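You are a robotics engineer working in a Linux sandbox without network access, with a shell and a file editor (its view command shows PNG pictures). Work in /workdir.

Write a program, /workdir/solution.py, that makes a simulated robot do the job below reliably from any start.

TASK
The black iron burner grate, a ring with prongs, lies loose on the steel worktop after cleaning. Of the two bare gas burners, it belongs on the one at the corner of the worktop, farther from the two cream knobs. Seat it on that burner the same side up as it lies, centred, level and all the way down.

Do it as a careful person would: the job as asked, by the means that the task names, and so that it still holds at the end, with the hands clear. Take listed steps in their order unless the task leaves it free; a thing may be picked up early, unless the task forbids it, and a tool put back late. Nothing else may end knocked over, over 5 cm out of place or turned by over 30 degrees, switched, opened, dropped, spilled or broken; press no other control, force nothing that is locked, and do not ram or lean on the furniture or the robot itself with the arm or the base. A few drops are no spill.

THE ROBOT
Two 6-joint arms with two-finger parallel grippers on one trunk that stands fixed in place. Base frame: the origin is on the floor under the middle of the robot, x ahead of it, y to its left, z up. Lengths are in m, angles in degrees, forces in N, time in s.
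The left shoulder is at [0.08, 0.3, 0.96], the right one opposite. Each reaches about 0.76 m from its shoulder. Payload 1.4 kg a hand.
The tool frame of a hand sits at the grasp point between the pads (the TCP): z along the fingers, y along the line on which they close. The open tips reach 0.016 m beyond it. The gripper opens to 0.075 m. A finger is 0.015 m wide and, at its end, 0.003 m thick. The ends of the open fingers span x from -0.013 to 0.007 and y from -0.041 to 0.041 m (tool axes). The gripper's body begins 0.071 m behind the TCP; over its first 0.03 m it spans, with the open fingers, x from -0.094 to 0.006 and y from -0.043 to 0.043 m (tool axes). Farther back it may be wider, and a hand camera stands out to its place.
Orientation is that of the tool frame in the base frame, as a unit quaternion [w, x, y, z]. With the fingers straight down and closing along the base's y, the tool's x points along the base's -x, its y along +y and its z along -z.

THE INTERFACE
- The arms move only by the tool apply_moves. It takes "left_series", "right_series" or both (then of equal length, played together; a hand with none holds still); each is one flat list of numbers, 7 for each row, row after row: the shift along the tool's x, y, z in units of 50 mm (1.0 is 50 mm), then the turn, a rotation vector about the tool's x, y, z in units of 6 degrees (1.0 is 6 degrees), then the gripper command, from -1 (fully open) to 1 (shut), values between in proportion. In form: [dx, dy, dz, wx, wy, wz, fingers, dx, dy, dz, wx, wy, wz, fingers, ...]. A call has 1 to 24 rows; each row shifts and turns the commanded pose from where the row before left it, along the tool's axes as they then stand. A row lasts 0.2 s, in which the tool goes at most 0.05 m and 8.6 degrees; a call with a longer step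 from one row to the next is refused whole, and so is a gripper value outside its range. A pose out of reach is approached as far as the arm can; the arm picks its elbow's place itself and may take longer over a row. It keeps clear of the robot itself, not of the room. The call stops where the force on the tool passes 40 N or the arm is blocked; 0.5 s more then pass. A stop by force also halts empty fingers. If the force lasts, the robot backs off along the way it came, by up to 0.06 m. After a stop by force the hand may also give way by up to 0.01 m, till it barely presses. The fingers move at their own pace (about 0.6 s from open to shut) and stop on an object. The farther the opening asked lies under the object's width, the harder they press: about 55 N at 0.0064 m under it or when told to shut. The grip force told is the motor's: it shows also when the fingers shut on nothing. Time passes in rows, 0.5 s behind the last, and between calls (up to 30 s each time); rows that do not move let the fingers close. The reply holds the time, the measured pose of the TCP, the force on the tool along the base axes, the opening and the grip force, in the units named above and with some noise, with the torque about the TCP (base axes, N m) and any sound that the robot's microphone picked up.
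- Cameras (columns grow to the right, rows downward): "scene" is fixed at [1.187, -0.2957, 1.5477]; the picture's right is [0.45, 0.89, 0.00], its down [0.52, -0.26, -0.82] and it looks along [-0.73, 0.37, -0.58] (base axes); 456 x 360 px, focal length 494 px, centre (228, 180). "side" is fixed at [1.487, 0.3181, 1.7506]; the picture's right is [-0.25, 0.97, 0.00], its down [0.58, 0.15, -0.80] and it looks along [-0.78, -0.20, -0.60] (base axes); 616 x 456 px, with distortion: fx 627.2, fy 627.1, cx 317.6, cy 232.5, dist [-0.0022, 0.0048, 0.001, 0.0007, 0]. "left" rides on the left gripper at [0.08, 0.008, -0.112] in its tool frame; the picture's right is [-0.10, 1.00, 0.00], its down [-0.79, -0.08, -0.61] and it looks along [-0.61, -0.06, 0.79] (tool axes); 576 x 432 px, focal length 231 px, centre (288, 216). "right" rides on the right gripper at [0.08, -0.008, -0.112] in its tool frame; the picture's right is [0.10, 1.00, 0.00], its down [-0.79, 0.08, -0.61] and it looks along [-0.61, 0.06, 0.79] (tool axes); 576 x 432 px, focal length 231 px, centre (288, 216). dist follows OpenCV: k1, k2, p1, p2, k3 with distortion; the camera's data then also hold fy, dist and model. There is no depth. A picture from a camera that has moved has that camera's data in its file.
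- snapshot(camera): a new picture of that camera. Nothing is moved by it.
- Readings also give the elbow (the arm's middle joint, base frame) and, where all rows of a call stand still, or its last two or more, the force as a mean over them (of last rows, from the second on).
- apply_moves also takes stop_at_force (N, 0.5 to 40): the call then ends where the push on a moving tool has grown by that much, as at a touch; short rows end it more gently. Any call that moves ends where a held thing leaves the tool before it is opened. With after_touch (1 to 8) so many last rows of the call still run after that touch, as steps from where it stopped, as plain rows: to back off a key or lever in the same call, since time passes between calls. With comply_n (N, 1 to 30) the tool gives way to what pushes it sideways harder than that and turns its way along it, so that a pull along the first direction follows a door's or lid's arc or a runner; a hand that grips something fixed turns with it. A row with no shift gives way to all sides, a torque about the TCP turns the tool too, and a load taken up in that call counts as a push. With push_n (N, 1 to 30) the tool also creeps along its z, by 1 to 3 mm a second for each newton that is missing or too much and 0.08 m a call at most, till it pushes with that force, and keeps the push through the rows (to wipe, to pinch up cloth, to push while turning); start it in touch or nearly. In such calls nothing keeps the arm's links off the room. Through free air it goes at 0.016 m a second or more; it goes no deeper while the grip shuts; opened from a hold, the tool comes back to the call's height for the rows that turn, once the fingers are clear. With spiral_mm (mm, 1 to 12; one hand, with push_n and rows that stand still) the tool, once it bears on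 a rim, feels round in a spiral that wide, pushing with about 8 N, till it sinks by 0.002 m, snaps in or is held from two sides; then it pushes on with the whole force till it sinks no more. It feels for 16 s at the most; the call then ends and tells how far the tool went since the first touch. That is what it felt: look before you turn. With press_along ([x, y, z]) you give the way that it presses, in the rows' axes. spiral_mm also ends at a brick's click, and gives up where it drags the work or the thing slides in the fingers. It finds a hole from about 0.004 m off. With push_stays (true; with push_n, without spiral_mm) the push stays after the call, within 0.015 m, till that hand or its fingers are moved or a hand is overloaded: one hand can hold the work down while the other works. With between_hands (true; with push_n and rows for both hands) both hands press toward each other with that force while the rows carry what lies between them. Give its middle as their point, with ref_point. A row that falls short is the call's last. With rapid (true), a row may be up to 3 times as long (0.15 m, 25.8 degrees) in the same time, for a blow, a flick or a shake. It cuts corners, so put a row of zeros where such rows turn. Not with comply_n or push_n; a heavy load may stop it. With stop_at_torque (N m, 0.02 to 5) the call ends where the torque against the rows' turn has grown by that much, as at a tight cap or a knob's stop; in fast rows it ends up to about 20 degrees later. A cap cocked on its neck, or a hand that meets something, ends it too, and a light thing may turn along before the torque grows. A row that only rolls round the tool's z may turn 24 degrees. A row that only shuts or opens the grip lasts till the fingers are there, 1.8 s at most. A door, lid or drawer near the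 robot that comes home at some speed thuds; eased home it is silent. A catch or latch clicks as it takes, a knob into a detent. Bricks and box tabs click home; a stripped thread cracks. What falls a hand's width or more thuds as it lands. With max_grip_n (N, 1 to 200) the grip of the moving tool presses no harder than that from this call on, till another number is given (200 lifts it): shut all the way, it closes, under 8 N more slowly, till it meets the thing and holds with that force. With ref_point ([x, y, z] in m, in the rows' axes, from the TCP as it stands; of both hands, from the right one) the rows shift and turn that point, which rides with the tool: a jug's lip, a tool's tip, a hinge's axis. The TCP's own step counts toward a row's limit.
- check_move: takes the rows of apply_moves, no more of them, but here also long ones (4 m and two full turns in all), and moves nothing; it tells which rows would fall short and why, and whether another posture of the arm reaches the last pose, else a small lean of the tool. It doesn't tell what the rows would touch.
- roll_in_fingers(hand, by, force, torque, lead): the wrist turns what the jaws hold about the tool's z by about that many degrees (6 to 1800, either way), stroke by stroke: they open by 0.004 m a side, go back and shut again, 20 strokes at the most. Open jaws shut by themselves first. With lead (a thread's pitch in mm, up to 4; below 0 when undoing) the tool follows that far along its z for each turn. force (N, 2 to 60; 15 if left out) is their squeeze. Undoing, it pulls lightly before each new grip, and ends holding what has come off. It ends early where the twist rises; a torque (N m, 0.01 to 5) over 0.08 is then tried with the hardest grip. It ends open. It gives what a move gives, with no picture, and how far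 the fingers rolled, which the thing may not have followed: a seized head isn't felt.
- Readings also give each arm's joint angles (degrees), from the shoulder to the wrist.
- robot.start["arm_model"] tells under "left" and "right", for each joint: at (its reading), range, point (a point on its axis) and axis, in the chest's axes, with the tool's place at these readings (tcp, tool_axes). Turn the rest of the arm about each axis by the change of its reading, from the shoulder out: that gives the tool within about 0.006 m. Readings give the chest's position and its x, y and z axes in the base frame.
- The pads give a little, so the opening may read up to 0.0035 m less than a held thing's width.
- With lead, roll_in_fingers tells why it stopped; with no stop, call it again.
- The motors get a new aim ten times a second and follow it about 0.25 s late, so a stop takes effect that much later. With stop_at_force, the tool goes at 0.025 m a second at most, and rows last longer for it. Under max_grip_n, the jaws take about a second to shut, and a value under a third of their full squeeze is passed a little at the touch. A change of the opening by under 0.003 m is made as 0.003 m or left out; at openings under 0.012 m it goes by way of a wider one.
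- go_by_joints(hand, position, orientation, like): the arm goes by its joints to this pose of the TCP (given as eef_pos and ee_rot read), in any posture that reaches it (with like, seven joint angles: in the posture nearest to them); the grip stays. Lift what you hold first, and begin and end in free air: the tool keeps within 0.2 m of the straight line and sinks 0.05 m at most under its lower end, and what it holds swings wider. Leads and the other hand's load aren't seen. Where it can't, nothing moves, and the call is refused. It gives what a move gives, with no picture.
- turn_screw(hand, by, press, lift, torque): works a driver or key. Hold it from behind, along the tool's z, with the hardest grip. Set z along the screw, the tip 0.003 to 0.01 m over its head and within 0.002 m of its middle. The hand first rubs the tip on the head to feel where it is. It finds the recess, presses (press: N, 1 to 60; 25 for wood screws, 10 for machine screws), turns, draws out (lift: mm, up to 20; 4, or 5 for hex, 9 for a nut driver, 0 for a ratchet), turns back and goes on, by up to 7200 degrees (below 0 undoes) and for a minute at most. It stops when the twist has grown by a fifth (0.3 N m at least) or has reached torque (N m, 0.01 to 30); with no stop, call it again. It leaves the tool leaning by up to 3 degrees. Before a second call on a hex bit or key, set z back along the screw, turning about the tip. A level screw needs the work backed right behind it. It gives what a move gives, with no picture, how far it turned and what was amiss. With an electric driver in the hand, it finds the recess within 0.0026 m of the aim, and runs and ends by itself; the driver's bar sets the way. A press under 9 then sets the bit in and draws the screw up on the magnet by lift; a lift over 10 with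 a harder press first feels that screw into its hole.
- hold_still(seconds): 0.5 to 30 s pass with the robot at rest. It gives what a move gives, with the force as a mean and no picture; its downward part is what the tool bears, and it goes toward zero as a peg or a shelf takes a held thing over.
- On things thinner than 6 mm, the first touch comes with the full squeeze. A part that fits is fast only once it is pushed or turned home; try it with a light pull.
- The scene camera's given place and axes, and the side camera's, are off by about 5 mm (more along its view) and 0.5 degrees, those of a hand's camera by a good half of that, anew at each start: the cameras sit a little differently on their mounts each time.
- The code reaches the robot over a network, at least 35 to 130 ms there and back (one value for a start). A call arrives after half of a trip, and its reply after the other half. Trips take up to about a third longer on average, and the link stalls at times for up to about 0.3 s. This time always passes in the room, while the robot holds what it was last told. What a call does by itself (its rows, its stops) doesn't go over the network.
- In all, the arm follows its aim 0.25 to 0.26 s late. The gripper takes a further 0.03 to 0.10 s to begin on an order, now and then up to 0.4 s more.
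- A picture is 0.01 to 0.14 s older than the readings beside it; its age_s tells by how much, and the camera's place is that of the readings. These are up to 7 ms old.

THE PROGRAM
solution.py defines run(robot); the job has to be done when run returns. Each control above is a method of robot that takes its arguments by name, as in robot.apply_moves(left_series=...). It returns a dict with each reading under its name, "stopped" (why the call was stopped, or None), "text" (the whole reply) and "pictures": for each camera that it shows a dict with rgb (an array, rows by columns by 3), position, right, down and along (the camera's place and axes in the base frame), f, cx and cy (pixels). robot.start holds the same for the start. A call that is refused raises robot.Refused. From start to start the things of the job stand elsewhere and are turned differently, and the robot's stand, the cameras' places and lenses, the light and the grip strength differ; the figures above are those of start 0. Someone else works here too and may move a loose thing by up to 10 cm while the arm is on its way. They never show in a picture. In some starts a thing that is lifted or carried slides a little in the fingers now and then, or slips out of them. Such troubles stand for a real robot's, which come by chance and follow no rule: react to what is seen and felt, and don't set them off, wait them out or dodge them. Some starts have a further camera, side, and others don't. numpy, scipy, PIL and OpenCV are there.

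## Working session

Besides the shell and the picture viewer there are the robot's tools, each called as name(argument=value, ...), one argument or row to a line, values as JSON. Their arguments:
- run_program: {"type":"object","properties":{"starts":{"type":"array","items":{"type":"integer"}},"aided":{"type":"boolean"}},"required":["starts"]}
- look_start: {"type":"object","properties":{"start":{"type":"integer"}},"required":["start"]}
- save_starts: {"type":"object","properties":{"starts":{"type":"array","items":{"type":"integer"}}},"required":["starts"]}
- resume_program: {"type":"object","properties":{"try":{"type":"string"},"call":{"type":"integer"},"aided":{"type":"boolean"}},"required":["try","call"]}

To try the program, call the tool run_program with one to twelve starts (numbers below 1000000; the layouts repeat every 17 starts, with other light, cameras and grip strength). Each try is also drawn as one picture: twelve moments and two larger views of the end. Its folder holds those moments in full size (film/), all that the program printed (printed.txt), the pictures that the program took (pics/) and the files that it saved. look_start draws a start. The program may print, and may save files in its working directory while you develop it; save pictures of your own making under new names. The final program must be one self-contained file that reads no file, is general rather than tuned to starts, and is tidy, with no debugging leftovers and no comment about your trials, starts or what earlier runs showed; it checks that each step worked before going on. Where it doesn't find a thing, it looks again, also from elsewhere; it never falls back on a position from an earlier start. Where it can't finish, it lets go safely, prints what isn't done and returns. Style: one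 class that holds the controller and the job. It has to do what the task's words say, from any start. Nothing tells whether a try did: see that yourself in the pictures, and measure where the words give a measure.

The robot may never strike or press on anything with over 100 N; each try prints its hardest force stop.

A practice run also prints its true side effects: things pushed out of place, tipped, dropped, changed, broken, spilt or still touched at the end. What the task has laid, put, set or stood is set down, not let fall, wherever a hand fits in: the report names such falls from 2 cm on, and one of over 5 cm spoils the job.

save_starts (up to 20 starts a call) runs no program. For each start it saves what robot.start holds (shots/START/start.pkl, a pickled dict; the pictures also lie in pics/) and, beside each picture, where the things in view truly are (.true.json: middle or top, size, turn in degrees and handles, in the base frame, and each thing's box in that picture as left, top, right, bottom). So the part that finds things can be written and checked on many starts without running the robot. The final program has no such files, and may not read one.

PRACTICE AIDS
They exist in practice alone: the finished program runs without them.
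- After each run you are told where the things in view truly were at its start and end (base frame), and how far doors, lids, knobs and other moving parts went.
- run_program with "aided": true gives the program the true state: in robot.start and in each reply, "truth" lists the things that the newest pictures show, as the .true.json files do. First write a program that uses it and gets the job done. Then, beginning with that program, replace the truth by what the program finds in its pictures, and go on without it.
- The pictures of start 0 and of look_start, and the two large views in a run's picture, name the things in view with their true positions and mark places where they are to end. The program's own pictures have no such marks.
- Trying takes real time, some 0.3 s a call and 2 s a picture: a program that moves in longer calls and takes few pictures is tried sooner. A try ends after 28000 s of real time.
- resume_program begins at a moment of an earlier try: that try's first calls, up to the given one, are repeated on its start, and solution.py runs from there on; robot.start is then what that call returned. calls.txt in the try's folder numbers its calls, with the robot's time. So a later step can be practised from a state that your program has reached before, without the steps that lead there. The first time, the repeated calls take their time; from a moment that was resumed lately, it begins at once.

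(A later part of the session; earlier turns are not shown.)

View /workdir/my/m_scene.png

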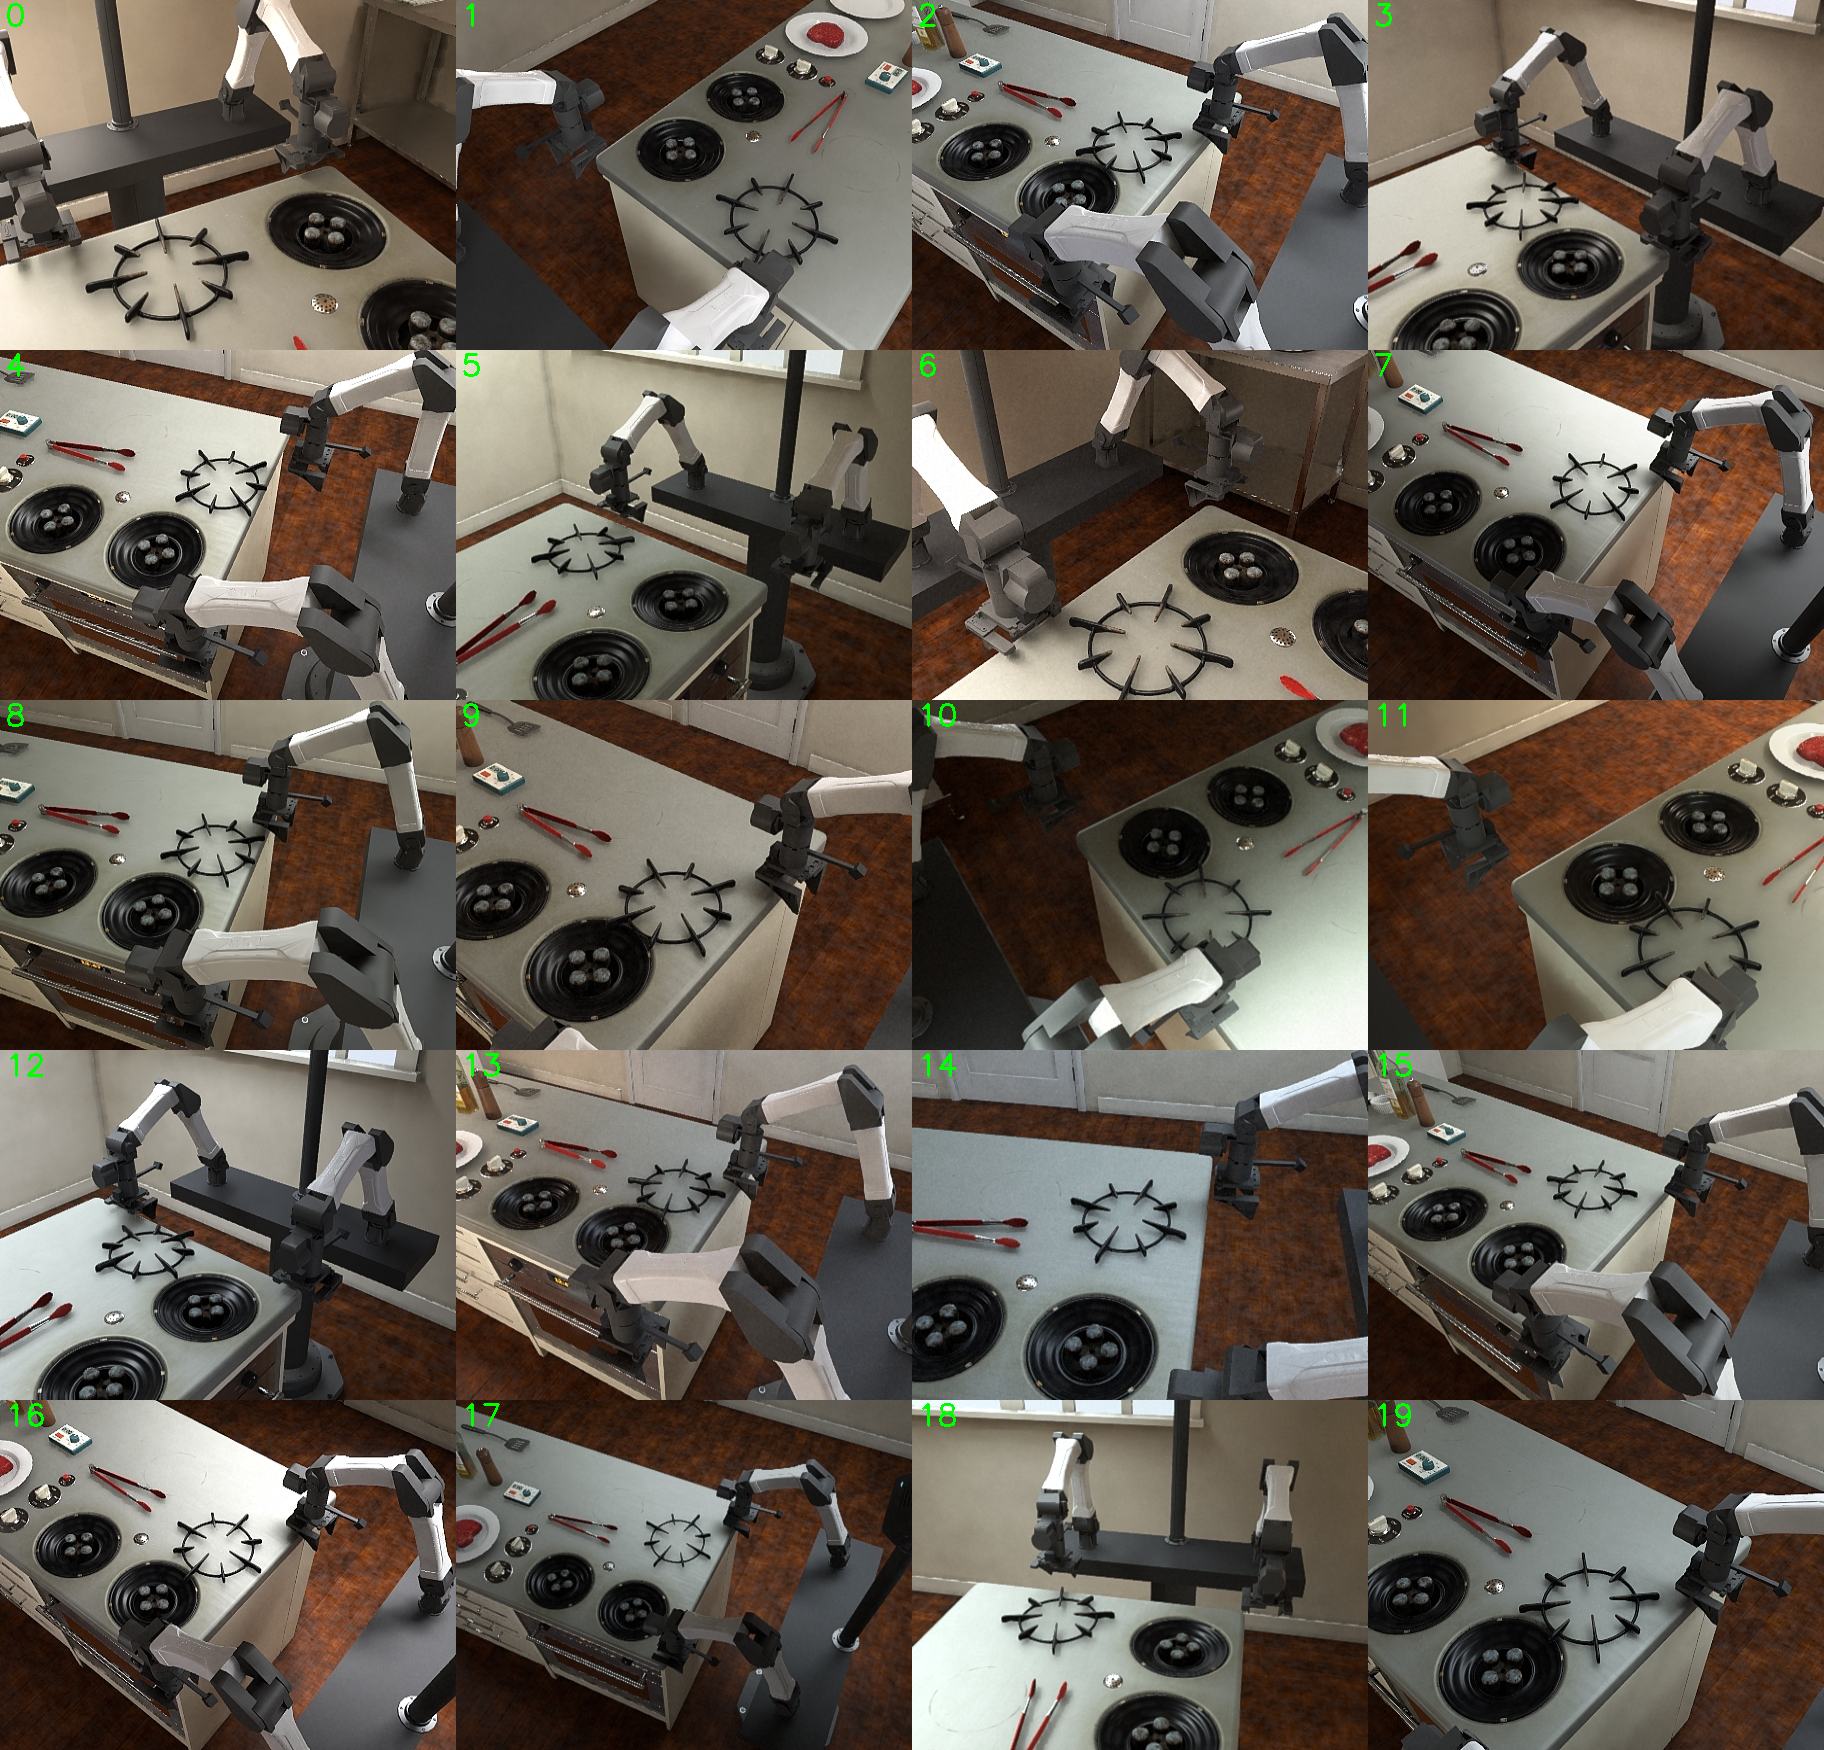

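View /workdir/my/m_side.png

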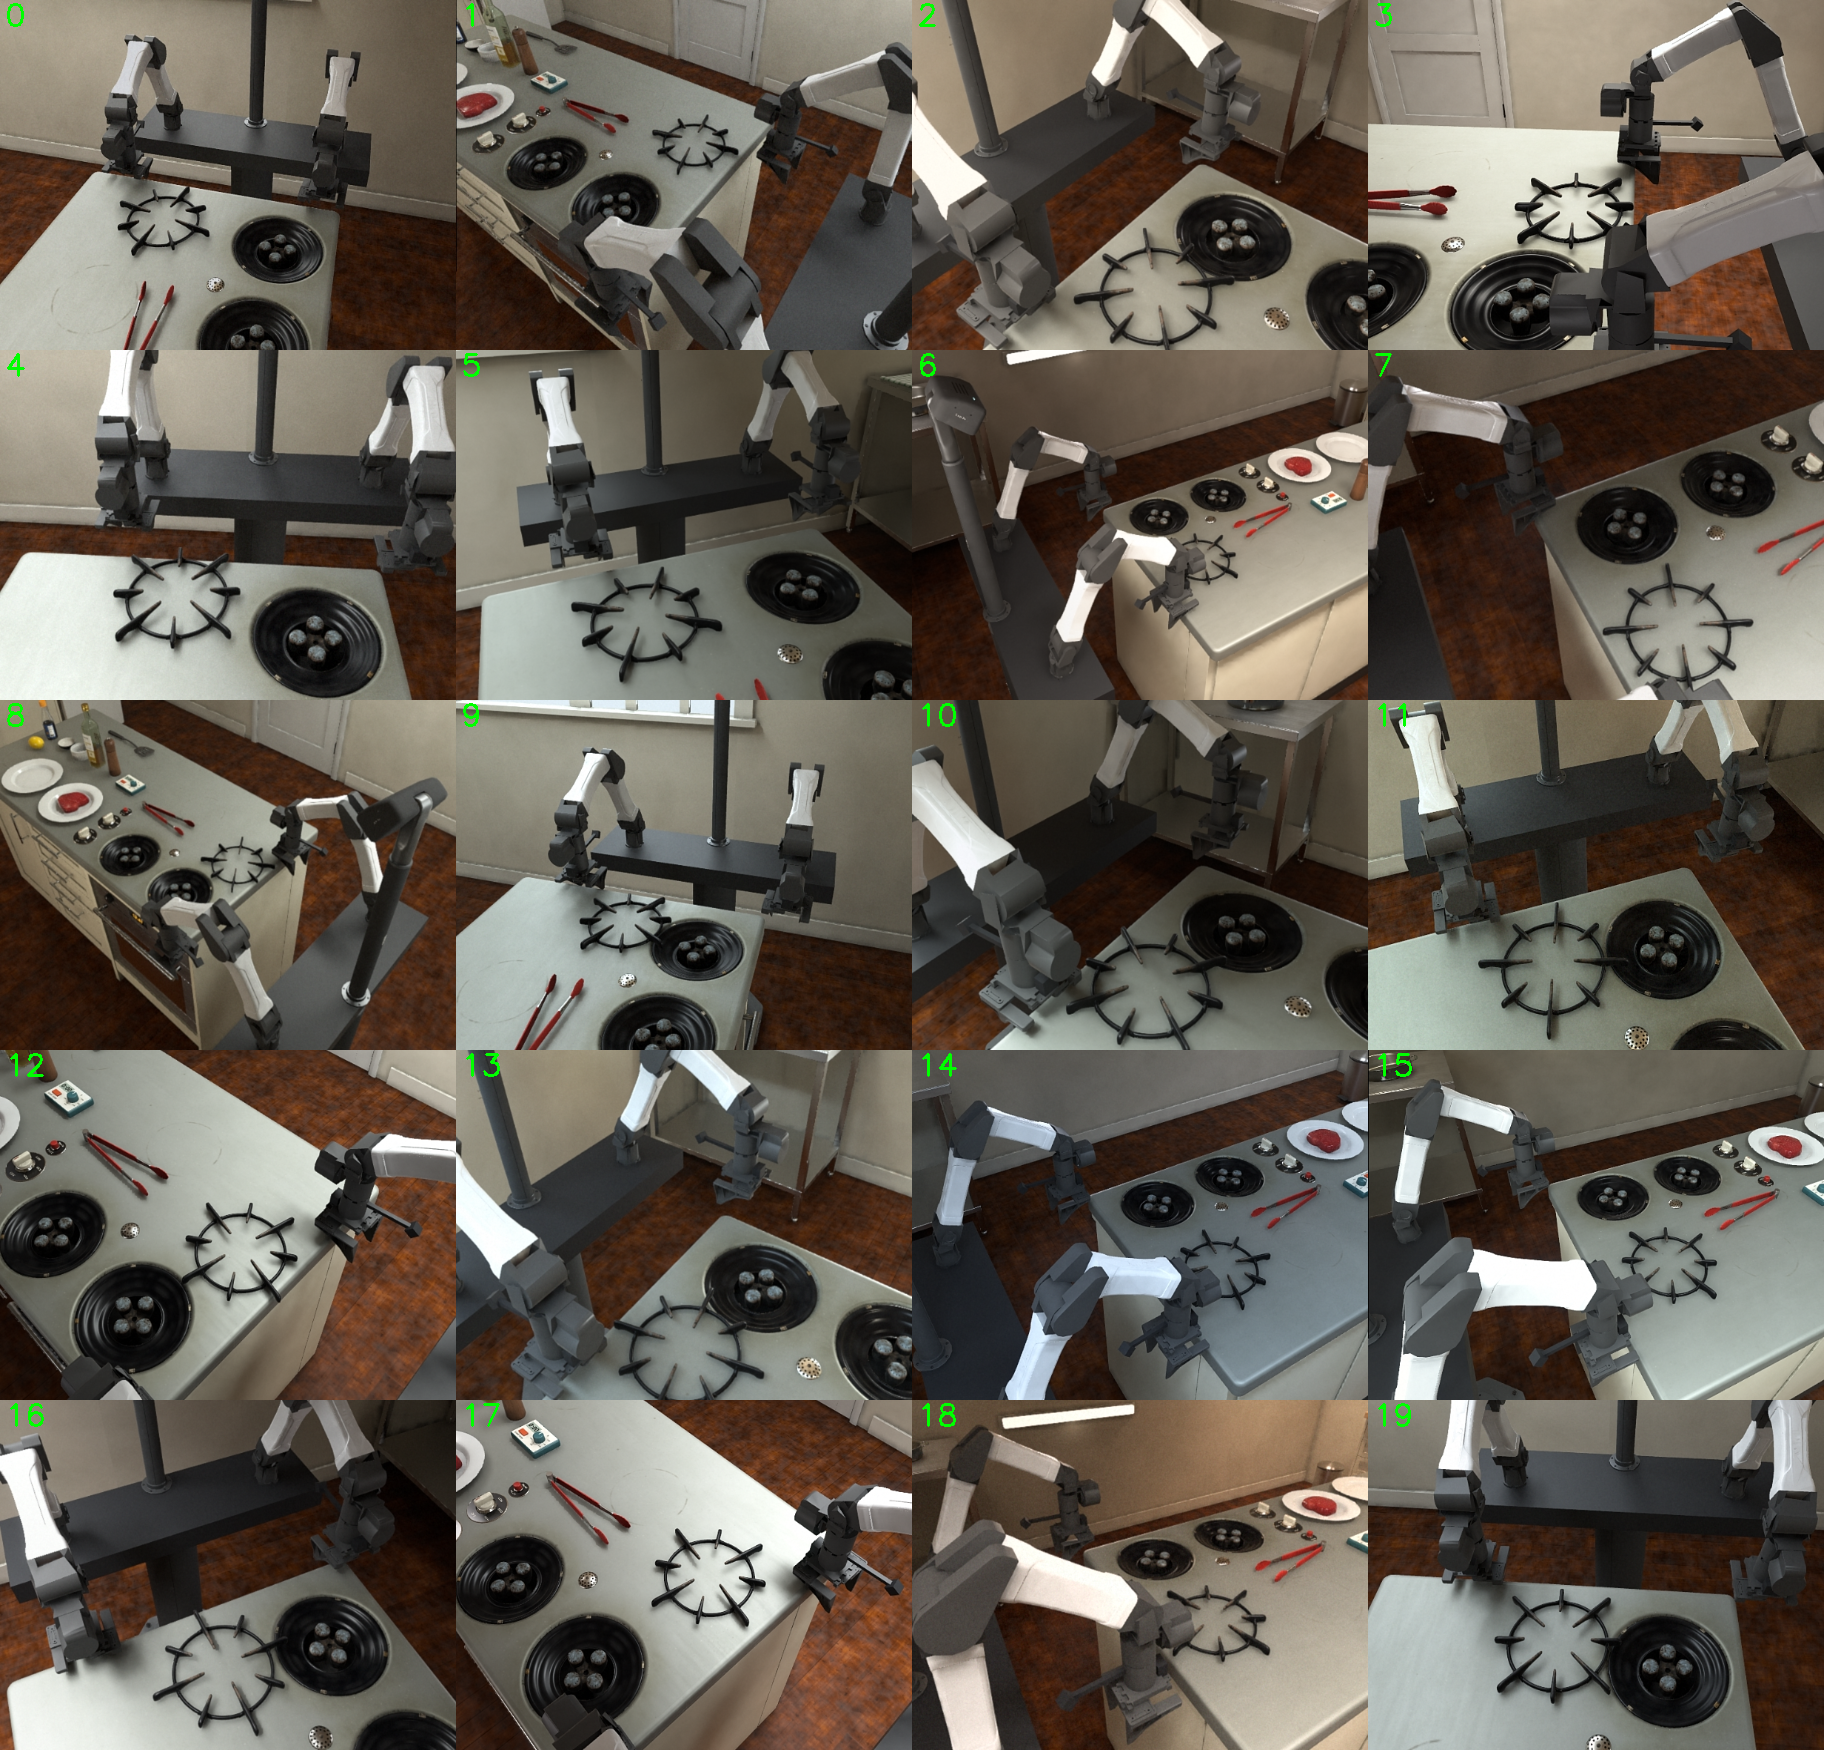

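```bash
cd /workdir; cat > util.py <<'E'
import pickle, json, numpy as np, cv2
def load(i):
    s=pickle.load(open(f'shots/{i}/start.pkl','rb'))
    t={}
    import glob
    for f in glob.glob(f'shots/{i}/pics/*.true.json'):
        for th in json.load(open(f))['things']: t[th['name']]=th
    return s,t
def project(p,P):
    d=np.asarray(P,float)-np.asarray(p['position'])
    z=d@np.asarray(p['along']); x=d@np.asarray(p['right'])/z; y=d@np.asarray(p['down'])/z
    if p.get('dist') is not None:
        k1,k2,p1,p2,k3=p['dist']; r=x*x+y*y; k=1+r*(k1+r*(k2+r*k3))
        x,y=x*k+2*p1*x*y+p2*(r+2*x*x), y*k+p1*(r+2*y*y)+2*p2*x*y
    return np.stack([p['f']*x+p['cx'],p.get('fy',p['f'])*y+p['cy']],-1)
def top(p,c,half,res,z):
    a=np.arange(-half,half,res)
    X,Y=np.meshgrid(c[0]-a,c[1]-a,indexing='ij')
    uv=project(p,np.stack([X,Y,np.full_like(X,z)],-1)).astype(np.float32)-0.5
    return cv2.remap(np.ascontiguousarray(p['rgb'][:,:,::-1]),uv[...,0],uv[...,1],cv2.INTER_CUBIC)
E
python3 -c "
from util import *
ims=[]
for i,cam in [(0,'scene'),(4,'side'),(12,'side'),(19,'side'),(14,'scene'),(3,'side')]:
    s,t=load(i); p=s['pictures'][cam]
    row=[]
    for n in ['burner grate','drip bowl']:
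        u,v=project(p,t[n]['centre'])
        im=cv2.getRectSubPix(np.ascontiguousarray(p['rgb'][:,:,::-1]),(200,160),(float(u),float(v)))
        im=(255*(im/255.)**0.6).astype(np.uint8)
        row.append(cv2.resize(im,None,fx=3,fy=3,interpolation=cv2.INTER_CUBIC))
    ims.append(np.vstack(row))
cv2.imwrite('my/z.png',np.vstack([np.hstack(ims[:3]),np.hstack(ims[3:])]))
"
```

```text
(no output)
```

View /workdir/my/z.png

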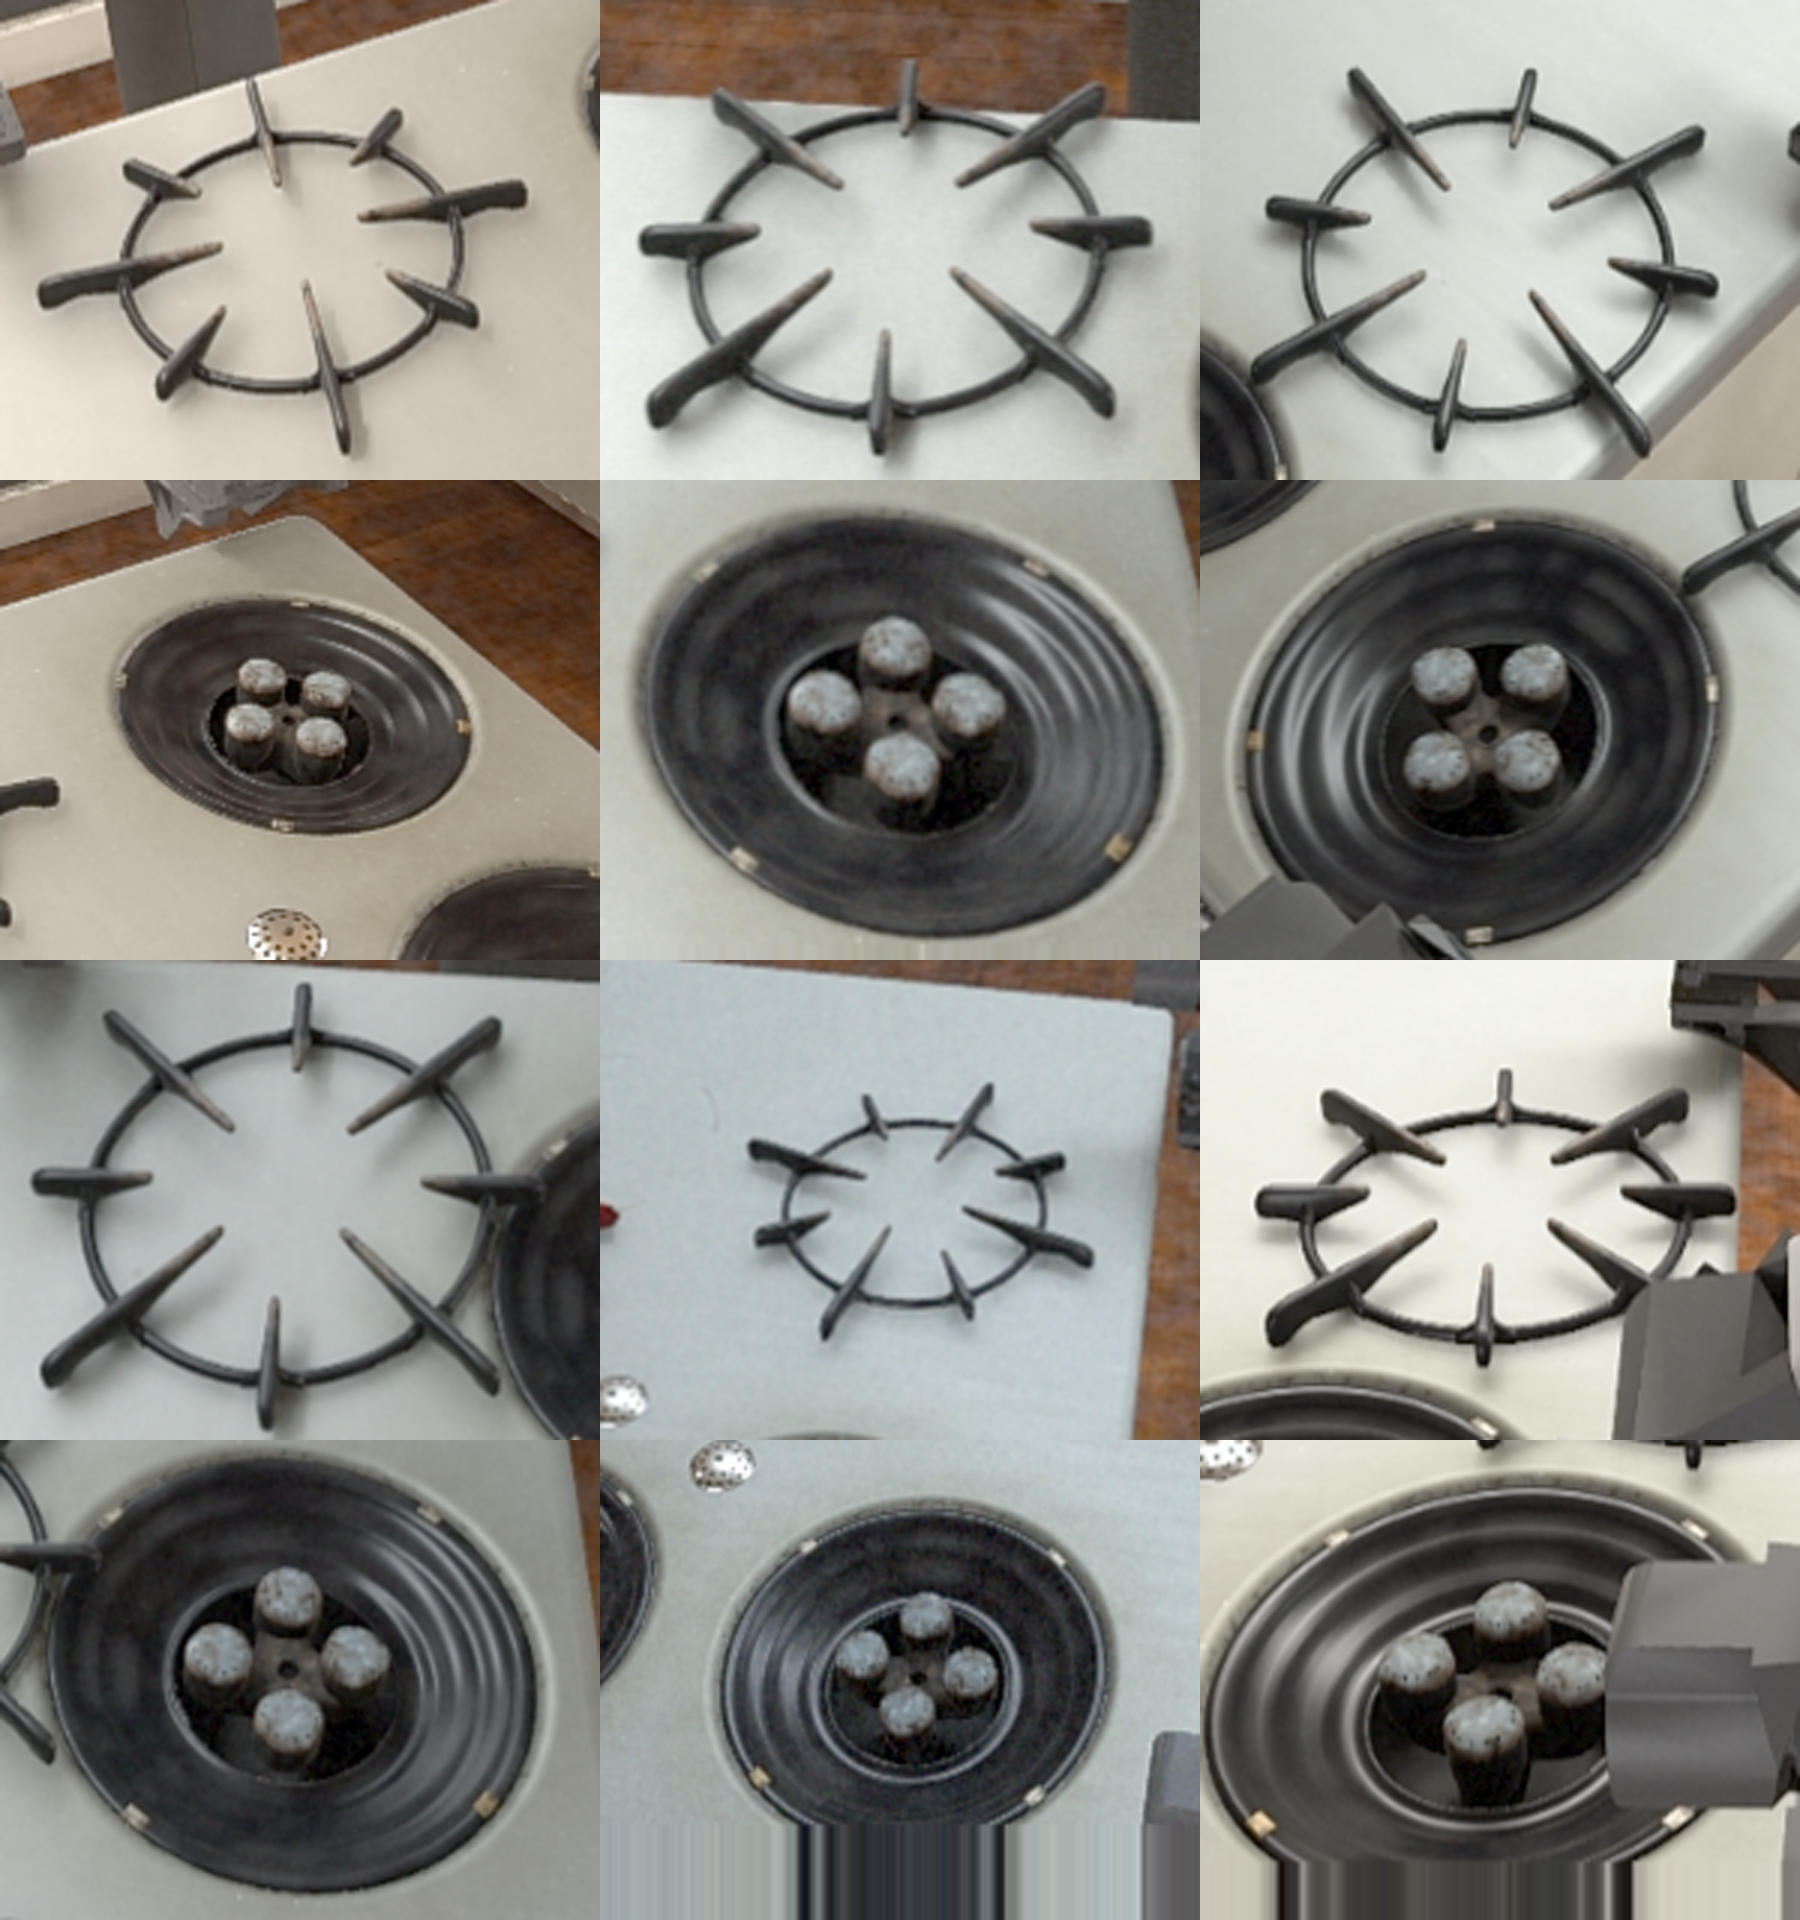

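```bash
cd /workdir; cat > base.py <<'E'
import pickle
import numpy as np, cv2
from scipy.spatial.transform import Rotation as Rot

def unit(v):
    v=np.asarray(v,float); return v/np.linalg.norm(v)
def rot(v): return Rot.from_rotvec(v).as_matrix()
def rotvec(R): return Rot.from_matrix(R).as_rotvec()
def pose(R,p):
    T=np.eye(4); T[:3,:3]=R; T[:3,3]=p; return T
def tool(az,tilt,roll=0.0):
    """fingers lean by tilt towards azimuth az"""
    R0=np.array([[-1,0,0],[0,1,0],[0,0,-1.]])
    return rot([0,0,np.radians(az)])@rot([0,-np.radians(tilt),0])@R0@rot([0,0,np.radians(roll)])
class Kin:
    def __init__(s,m,chest):
        s.at=np.array(m['at']); s.range=np.array(m['range']); s.pt=np.array(m['point'])+chest; s.ax=np.array(m['axis'])
        A=np.array(m['tool_axes']).T
        u,_,v=np.linalg.svd(A); s.T0=pose(u@v,np.array(m['tcp'])+chest)
    def fk(s,q,jac=False):
        T=np.eye(4); P=[];A=[]
        for i in range(7):
            P.append(T[:3,:3]@s.pt[i]+T[:3,3]); A.append(T[:3,:3]@s.ax[i])
            R=rot(s.ax[i]*np.radians(q[i]-s.at[i])); T=T@pose(R,s.pt[i]-R@s.pt[i])
        T=T@s.T0
        if jac:
            P=np.array(P);A=np.array(A)
            return T,np.vstack([np.cross(A,T[:3,3]-P).T,A.T]),P
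        return T
    def ik(s,T,q=None):
        q=s.at.copy() if q is None else np.array(q,float)
        for _ in range(60):
            F,J,_p=s.fk(q,True)
            e=np.r_[T[:3,3]-F[:3,3],0.2*rotvec(T[:3,:3]@F[:3,:3].T)]
            if np.linalg.norm(e)<1e-4: break
            J[3:]*=0.2
            d=np.degrees(J.T@np.linalg.solve(J@J.T+1e-4*np.eye(6),e)); d*=min(1,20/np.abs(d).max())
            q=np.clip(q+d,s.range[:,0],s.range[:,1])
        return q,np.linalg.norm(e)
class Dev:
    def __init__(s,robot):
        s.r=robot; s.last=robot.start; s.log=[]
        s.cmd={h:s.meas(h) for h in('left','right')}; s.grip={h:(-1. if s.last[h+'_grip_width']>0.03 else 1.) for h in s.cmd}
    def meas(s,h):
        w,x,y,z=s.last[h+'_ee_rot']; return pose(Rot.from_quat([x,y,z,w]).as_matrix(),s.last[h+'_eef_pos'])
    def show(s,tag,hands):
        r=s.last
        for h in hands:
            M=s.meas(h);C=s.cmd[h]
            print(f"{tag} t={r['time']:.1f} {h} p={M[:3,3].round(4)} dp={((M-C)[:3,3]*1000).round(1)} dr={np.degrees(rotvec(M[:3,:3]@C[:3,:3].T)).round(1)} F={r[h+'_contact_force']} M={r[h+'_ft_torque']} w={r[h+'_grip_width']} g={r[h+'_grasp_force']} q={r[h+'_joint angles']} stop={r['stopped']}")
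        for t in r.get('truth') or []:
            if isinstance(t,dict) and t.get('name')=='burner grate': print('     grate',t['centre'],t['yaw'],t['tilt'],t['foot_top_z']); break
    def move(s,goals,step=0.03,turn=6.,tag='',still=0,**kw):
        n=1
        for h,G in goals.items():
            C=s.cmd[h]
            n=max(n,int(np.ceil(np.linalg.norm((G-C)[:3,3])/step)),int(np.ceil(np.degrees(np.linalg.norm(rotvec(C[:3,:3].T@G[:3,:3])))/turn)))
        rows={}
        for h,G in goals.items():
            C=s.cmd[h]; w=rotvec(C[:3,:3].T@G[:3,:3])/n; d=(G-C)[:3,3]/n; R=C[:3,:3]; rows[h]=[]
            for i in range(n):
                rows[h].append([*(R.T@d/0.05),*(np.degrees(w)/6),s.grip[h]]); R=R@rot(w)
            rows[h]+=[[0]*6+[s.grip[h]]]*still
            s.cmd[h]=G.copy()
        for i in range(0,n+still,24):
            s.last=s.r.apply_moves(**{h+'_series':[float(x) for r in rows[h][i:i+24] for x in r] for h in rows},**kw)
            if s.last['stopped']: break
        s.log.append((tag,{h:c.copy() for h,c in s.cmd.items()},s.last)); s.show(tag,goals)
        return s.last
    def snap(s,cam,tag=''):
        r=s.r.snapshot(camera=cam); s.log.append((tag+':'+cam,{h:c.copy() for h,c in s.cmd.items()},r)); return r
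    def save(s): pickle.dump(s.log,open('log.pkl','wb'))
E
cat > e1.py <<'E'
def run(robot):
    d=Dev(robot)
    print(robot.start.get('truth'))
    up={h:pose(d.cmd[h][:3,:3],d.cmd[h][:3,3]+[0,0,0.15]) for h in d.cmd}
    r=d.move(up,tag='up'); print(r.keys(), r['pictures'].keys()); print(r['text'])
    d.move(up,tag='same'); d.move(up,tag='same')
    r=d.snap('scene'); print(r.keys()); print(r['text'])
    d.move({'right':pose(tool(20,15),[0.50,-0.15,1.06]),'left':pose(tool(-10,15),[0.51,0.23,1.06])},tag='a')
    d.snap('right'); d.snap('left')
    d.move({'right':pose(tool(20,25),[0.56,-0.13,1.0]),'left':pose(tool(-10,25),[0.57,0.21,0.98])},tag='b')
    d.snap('right'); d.snap('left')
    d.move({'right':pose(tool(20,40,90),[0.60,-0.15,1.08]),'left':pose(tool(-10,40,-90),[0.62,0.25,1.08])},tag='c')
    d.snap('right'); d.snap('left'); d.snap('scene'); d.snap('side')
    d.move({'right':pose(tool(25,30),[0.44,-0.15,1.0]),'left':pose(tool(-10,15),[0.50,0.17,0.96])},tag='d')
    d.snap('left')
    d.move({'right':pose(tool(25,40),[0.42,-0.17,0.94])},tag='e')
    d.snap('right')
    d.move({'right':pose(tool(25,70),[0.43,-0.19,0.965])},tag='f')
    d.snap('right'); d.snap('scene'); d.snap('side')
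    d.save()
E
cat base.py e1.py > solution.py
python3 -c "
from base import *
from util import *
s,t=load(0)
for h in ['right','left']:
  k=Kin(s['arm_model'][h],np.array(s['chest position']))
  print(k.T0.round(4), Rot.from_matrix(k.T0[:3,:3]).as_quat())
  print(((k.pt-k.T0[:3,3])@k.T0[:3,:3]).round(4))
k=Kin(s['arm_model']['right'],np.array(s['chest position']))
for T in [pose(tool(20,15),[0.50,-0.15,1.06]),pose(tool(20,25),[0.56,-0.13,1.0]),pose(tool(20,40,90),[0.60,-0.15,1.08]),pose(tool(25,70),[0.43,-0.19,0.965])]:
    q,e=k.ik(T); print(q.round(1),e)
"
```

```text
[[-0.9999 -0.01    0.0071  0.3983]
 [-0.01    0.9999  0.0052 -0.2976]
 [-0.0072  0.0051 -1.      0.8857]
 [ 0.      0.      0.      1.    ]] [-0.00500032  0.99997779  0.00257508  0.00357507]
[[ 3.381e-01  1.400e-03 -3.590e-02]
 [ 3.178e-01  1.500e-03 -7.670e-02]
 [ 3.178e-01  1.500e-03 -7.670e-02]
 [ 1.979e-01  2.100e-03 -3.118e-01]
 [-4.400e-02  4.000e-04 -2.403e-01]
 [-8.350e-02 -2.000e-04 -1.662e-01]
 [-4.400e-02  0.000e+00 -1.310e-01]]
[[-0.9999  0.0109 -0.0121  0.3938]
 [ 0.0108  0.9999  0.0087  0.3002]
 [ 0.0122  0.0085 -0.9999  0.8911]
 [ 0.      0.      0.      1.    ]] [ 0.00542526  0.99995758  0.00430017 -0.00607521]
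[[ 3.341e-01 -3.400e-03 -2.410e-02]
 [ 3.146e-01 -2.900e-03 -6.520e-02]
 [ 3.146e-01 -2.900e-03 -6.520e-02]
 [ 2.003e-01 -2.000e-04 -3.031e-01]
 [-4.400e-02  7.000e-04 -2.404e-01]
 [-8.350e-02  2.000e-04 -1.663e-01]
 [-4.400e-02  0.000e+00 -1.311e-01]]
[18.8 55.4  0.   2.5 88.  89.7 -1.2] 0.050717914286623894
[18.7 54.4  0.  21.4 78.4 89.4 -1.2] 0.0071699695062118355
[ 9.  37.   0.  45.  58.5 82.9 81.5] 4.896498817691711e-05
[ 11.7 -13.    0.  147.3 -23.8  77.5  -4.6] 6.907010086123863e-07
```

```bash
cd /workdir; python3 -c "
from base import *
from util import *
s,t=load(0)
k=Kin(s['arm_model']['right'],np.array(s['chest position']))
for roll in (0,45,90,115):
 print('roll',roll)
 for z in (0.92,0.96,1.0,1.05,1.1):
  row=[]
  for tilt in (0,15,25,35,45,55,65,80):
    q=None;best=0
    for x in np.arange(0.36,0.86,0.01):
        q,e=k.ik(pose(tool(0,tilt,roll),[x,-0.3,z]),q)
        if e<1e-3: best=x-0.06
    row.append(round(float(best),2))
  print(z,row)
"
sed -i 's/tool(20,15),\[0.50,-0.15,1.06\]/tool(20,25),[0.48,-0.15,1.05]/; s/tool(-10,15),\[0.51,0.23,1.06\]/tool(-10,25),[0.5,0.23,1.05]/; s/tool(20,25),\[0.56/tool(20,30),[0.55/; s/tool(-10,25),\[0.57/tool(-10,28),[0.57/' e1.py; cat base.py e1.py > solution.py
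```

```text
roll 0
0.92 [0.44, 0.51, 0.56, 0.6, 0.65, 0.69, 0.72, 0.76]
0.96 [0.4, 0.49, 0.54, 0.58, 0.63, 0.67, 0.71, 0.75]
1.0 [0.35, 0.46, 0.51, 0.56, 0.61, 0.66, 0.7, 0.75]
1.05 [0.0, 0.41, 0.48, 0.53, 0.58, 0.63, 0.68, 0.73]
1.1 [0.0, 0.0, 0.42, 0.49, 0.54, 0.6, 0.65, 0.71]
roll 45
0.92 [0.45, 0.52, 0.57, 0.61, 0.66, 0.7, 0.73, 0.76]
0.96 [0.41, 0.5, 0.55, 0.6, 0.64, 0.68, 0.72, 0.76]
1.0 [0.36, 0.48, 0.53, 0.58, 0.62, 0.67, 0.71, 0.75]
1.05 [0.0, 0.42, 0.49, 0.54, 0.6, 0.64, 0.69, 0.74]
1.1 [0.0, 0.0, 0.44, 0.5, 0.56, 0.61, 0.66, 0.72]
roll 90
0.92 [0.48, 0.56, 0.6, 0.64, 0.68, 0.72, 0.74, 0.77]
0.96 [0.44, 0.54, 0.58, 0.63, 0.67, 0.71, 0.74, 0.77]
1.0 [0.39, 0.51, 0.56, 0.61, 0.66, 0.7, 0.73, 0.76]
1.05 [0.0, 0.46, 0.53, 0.58, 0.63, 0.67, 0.71, 0.75]
1.1 [0.0, 0.35, 0.48, 0.54, 0.6, 0.65, 0.69, 0.73]
roll 115
0.92 [0.5, 0.58, 0.62, 0.66, 0.7, 0.73, 0.75, 0.77]
0.96 [0.46, 0.56, 0.61, 0.65, 0.69, 0.72, 0.75, 0.77]
1.0 [0.41, 0.53, 0.59, 0.63, 0.68, 0.71, 0.74, 0.77]
1.05 [0.0, 0.49, 0.55, 0.6, 0.65, 0.69, 0.73, 0.76]
1.1 [0.0, 0.39, 0.51, 0.57, 0.62, 0.67, 0.71, 0.74]
```

run_program(
  starts=[0],
  aided=true,
)

```text
start 0: the program ran to its end; ended at 18 s after 23 calls; force stops 0; side effects: none; picture: runs/002_start0/film.png
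truly, at the start (base frame, m): burner grate middle [0.615, -0.113, 0.922], turned -146.0 degrees; right burner's grate seat top [0.629, 0.207, 0.91], turned -180.0 degrees; drip bowl middle [0.629, 0.207, 0.893], turned -180.0 degrees
truly, at the end (base frame, m): burner grate middle [0.615, -0.113, 0.922], turned -146.0 degrees; right burner's grate seat top [0.629, 0.207, 0.91], turned -180.0 degrees; drip bowl middle [0.629, 0.207, 0.893], turned -180.0 degrees; drip bowl middle [0.913, 0.207, 0.893], turned -180.0 degrees
2.5] M=[-0.02, -0.06, 0.01] w=0.0751 g=0.2 q=[0.3, 25.1, 0.0, 66.6, 87.6, 89.7, -0.3] stop=None
     grate [0.615, -0.113, 0.922] -146.0 0 [0.91, 0.933]
dict_keys(['stopped', 'text', 'taken', 'truth', 'pictures'])
taken
a t=5.0 right p=[ 0.4775 -0.1506  1.0259] dp=[ -2.5  -0.6 -24.1] dr=[ 0.1  0.5 -0.5] F=[-6.8, -4.3, -4.3] M=[0.05, 0.01, 0.05] w=0.0751 g=0.1 q=[19.6, 27.3, 0.0, 60.7, 67.5, 89.8, 0.2] stop=None
a t=5.0 left p=[0.4973 0.2305 1.0206] dp=[ -2.7   0.5 -29.4] dr=[-0.1 -0.3  0.1] F=[-7.6, 1.6, -3.3] M=[-0.01, 0.03, -0.02] w=0.0751 g=0.0 q=[9.0, 25.7, 0.0, 64.6, 64.4, 89.6, -0.8] stop=None
     grate [0.615, -0.113, 0.922] -146.0 0 [0.91, 0.933]
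b t=6.5 right p=[ 0.5468 -0.1293  0.9775] dp=[ -3.2   0.7 -22.5] dr=[-0.2  0.3  0. ] F=[-9.3, -2.0, -4.2] M=[0.02, 0.0, -0.06] w=0.0751 g=0.0 q=[19.3, 39.2, 0.0, 54.7, 56.6, 89.7, -0.6] stop=None
b t=6.5 left p=[0.5678 0.211  0.9494] dp=[ -2.2   1.  -30.6] dr=[ 0.1  0.1 -0.3] F=[-1.5, -0.1, 0.2] M=[0.09, 0.12, -0.02] w=0.0751 g=0.0 q=[9.9, 40.2, 0.0, 58.8, 53.0, 89.9, -0.3] stop=None
     grate [0.615, -0.113, 0.922] -146.0 0 [0.91, 0.933]
c t=10.5 right p=[ 0.6002 -0.1478  1.0467] dp=[  0.2   2.2 -33.3] dr=[-0.2  1.2  0.5] F=[9.6, 1.9, 3.9] M=[-0.02, 0.05, 0.1] w=0.0751 g=0.1 q=[9.2, 35.4, 0.0, 54.8, 51.5, 82.8, 81.3] stop=None
c t=10.5 left p=[0.6188 0.2472 1.0387] dp=[ -1.2  -2.8 -41.3] dr=[ 0.3  0.9 -0.8] F=[-4.7, -0.1, -3.2] M=[0.02, -0.06, -0.04] w=0.0751 g=0.2 q=[-1.2, 34.8, 0.0, 57.8, 48.9, 82.6, 80.5] stop=None
     grate [0.615, -0.113, 0.922] -146.0 0 [0.91, 0.933]
d t=14.6 right p=[ 0.4412 -0.1506  0.9718] dp=[  1.2  -0.6 -28.2] dr=[ 0.1  1.  -0.4] F=[0.8, -0.4, -0.5] M=[0.02, 0.05, -0.01] w=0.0751 g=0.1 q=[20.8, 12.9, 0.0, 94.1, 43.9, 87.7, -3.1] stop=None
d t=14.6 left p=[0.502  0.1689 0.9339] dp=[  2.   -1.1 -26.1] dr=[-0.7 -1.1  0.3] F=[5.8, -1.4, 2.5] M=[-0.07, 0.06, 0.03] w=0.0751 g=0.0 q=[16.4, 38.4, 0.0, 63.0, 62.4, 91.5, 6.7] stop=None
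     grate [0.615, -0.113, 0.922] -146.0 0 [0.91, 0.933]
e t=15.9 right p=[ 0.4236 -0.165   0.9244] dp=[  3.6   5.  -15.6] dr=[ 0.5 -1.   0.2] F=[1.9, 3.3, 4.5] M=[-0.15, 0.04, -0.2] w=0.0748 g=0.1 q=[19.2, 1.6, 0.0, 123.0, 14.4, 86.0, -4.4] stop=None
     grate [0.615, -0.113, 0.922] -146.0 0 [0.91, 0.933]
f t=17.5 right p=[ 0.4189 -0.1784  0.9274] dp=[-11.1  11.6 -37.6] dr=[0.8 3.4 2.5] F=[-0.2, 3.1, 1.4] M=[0.0, 0.16, 0.04] w=0.0748 g=0.0 q=[12.9, -8.0, 0.0, 151.1, -29.6, 75.7, -3.8] stop=None
     grate [0.615, -0.113, 0.922] -146.0 0 [0.91, 0.933]
```

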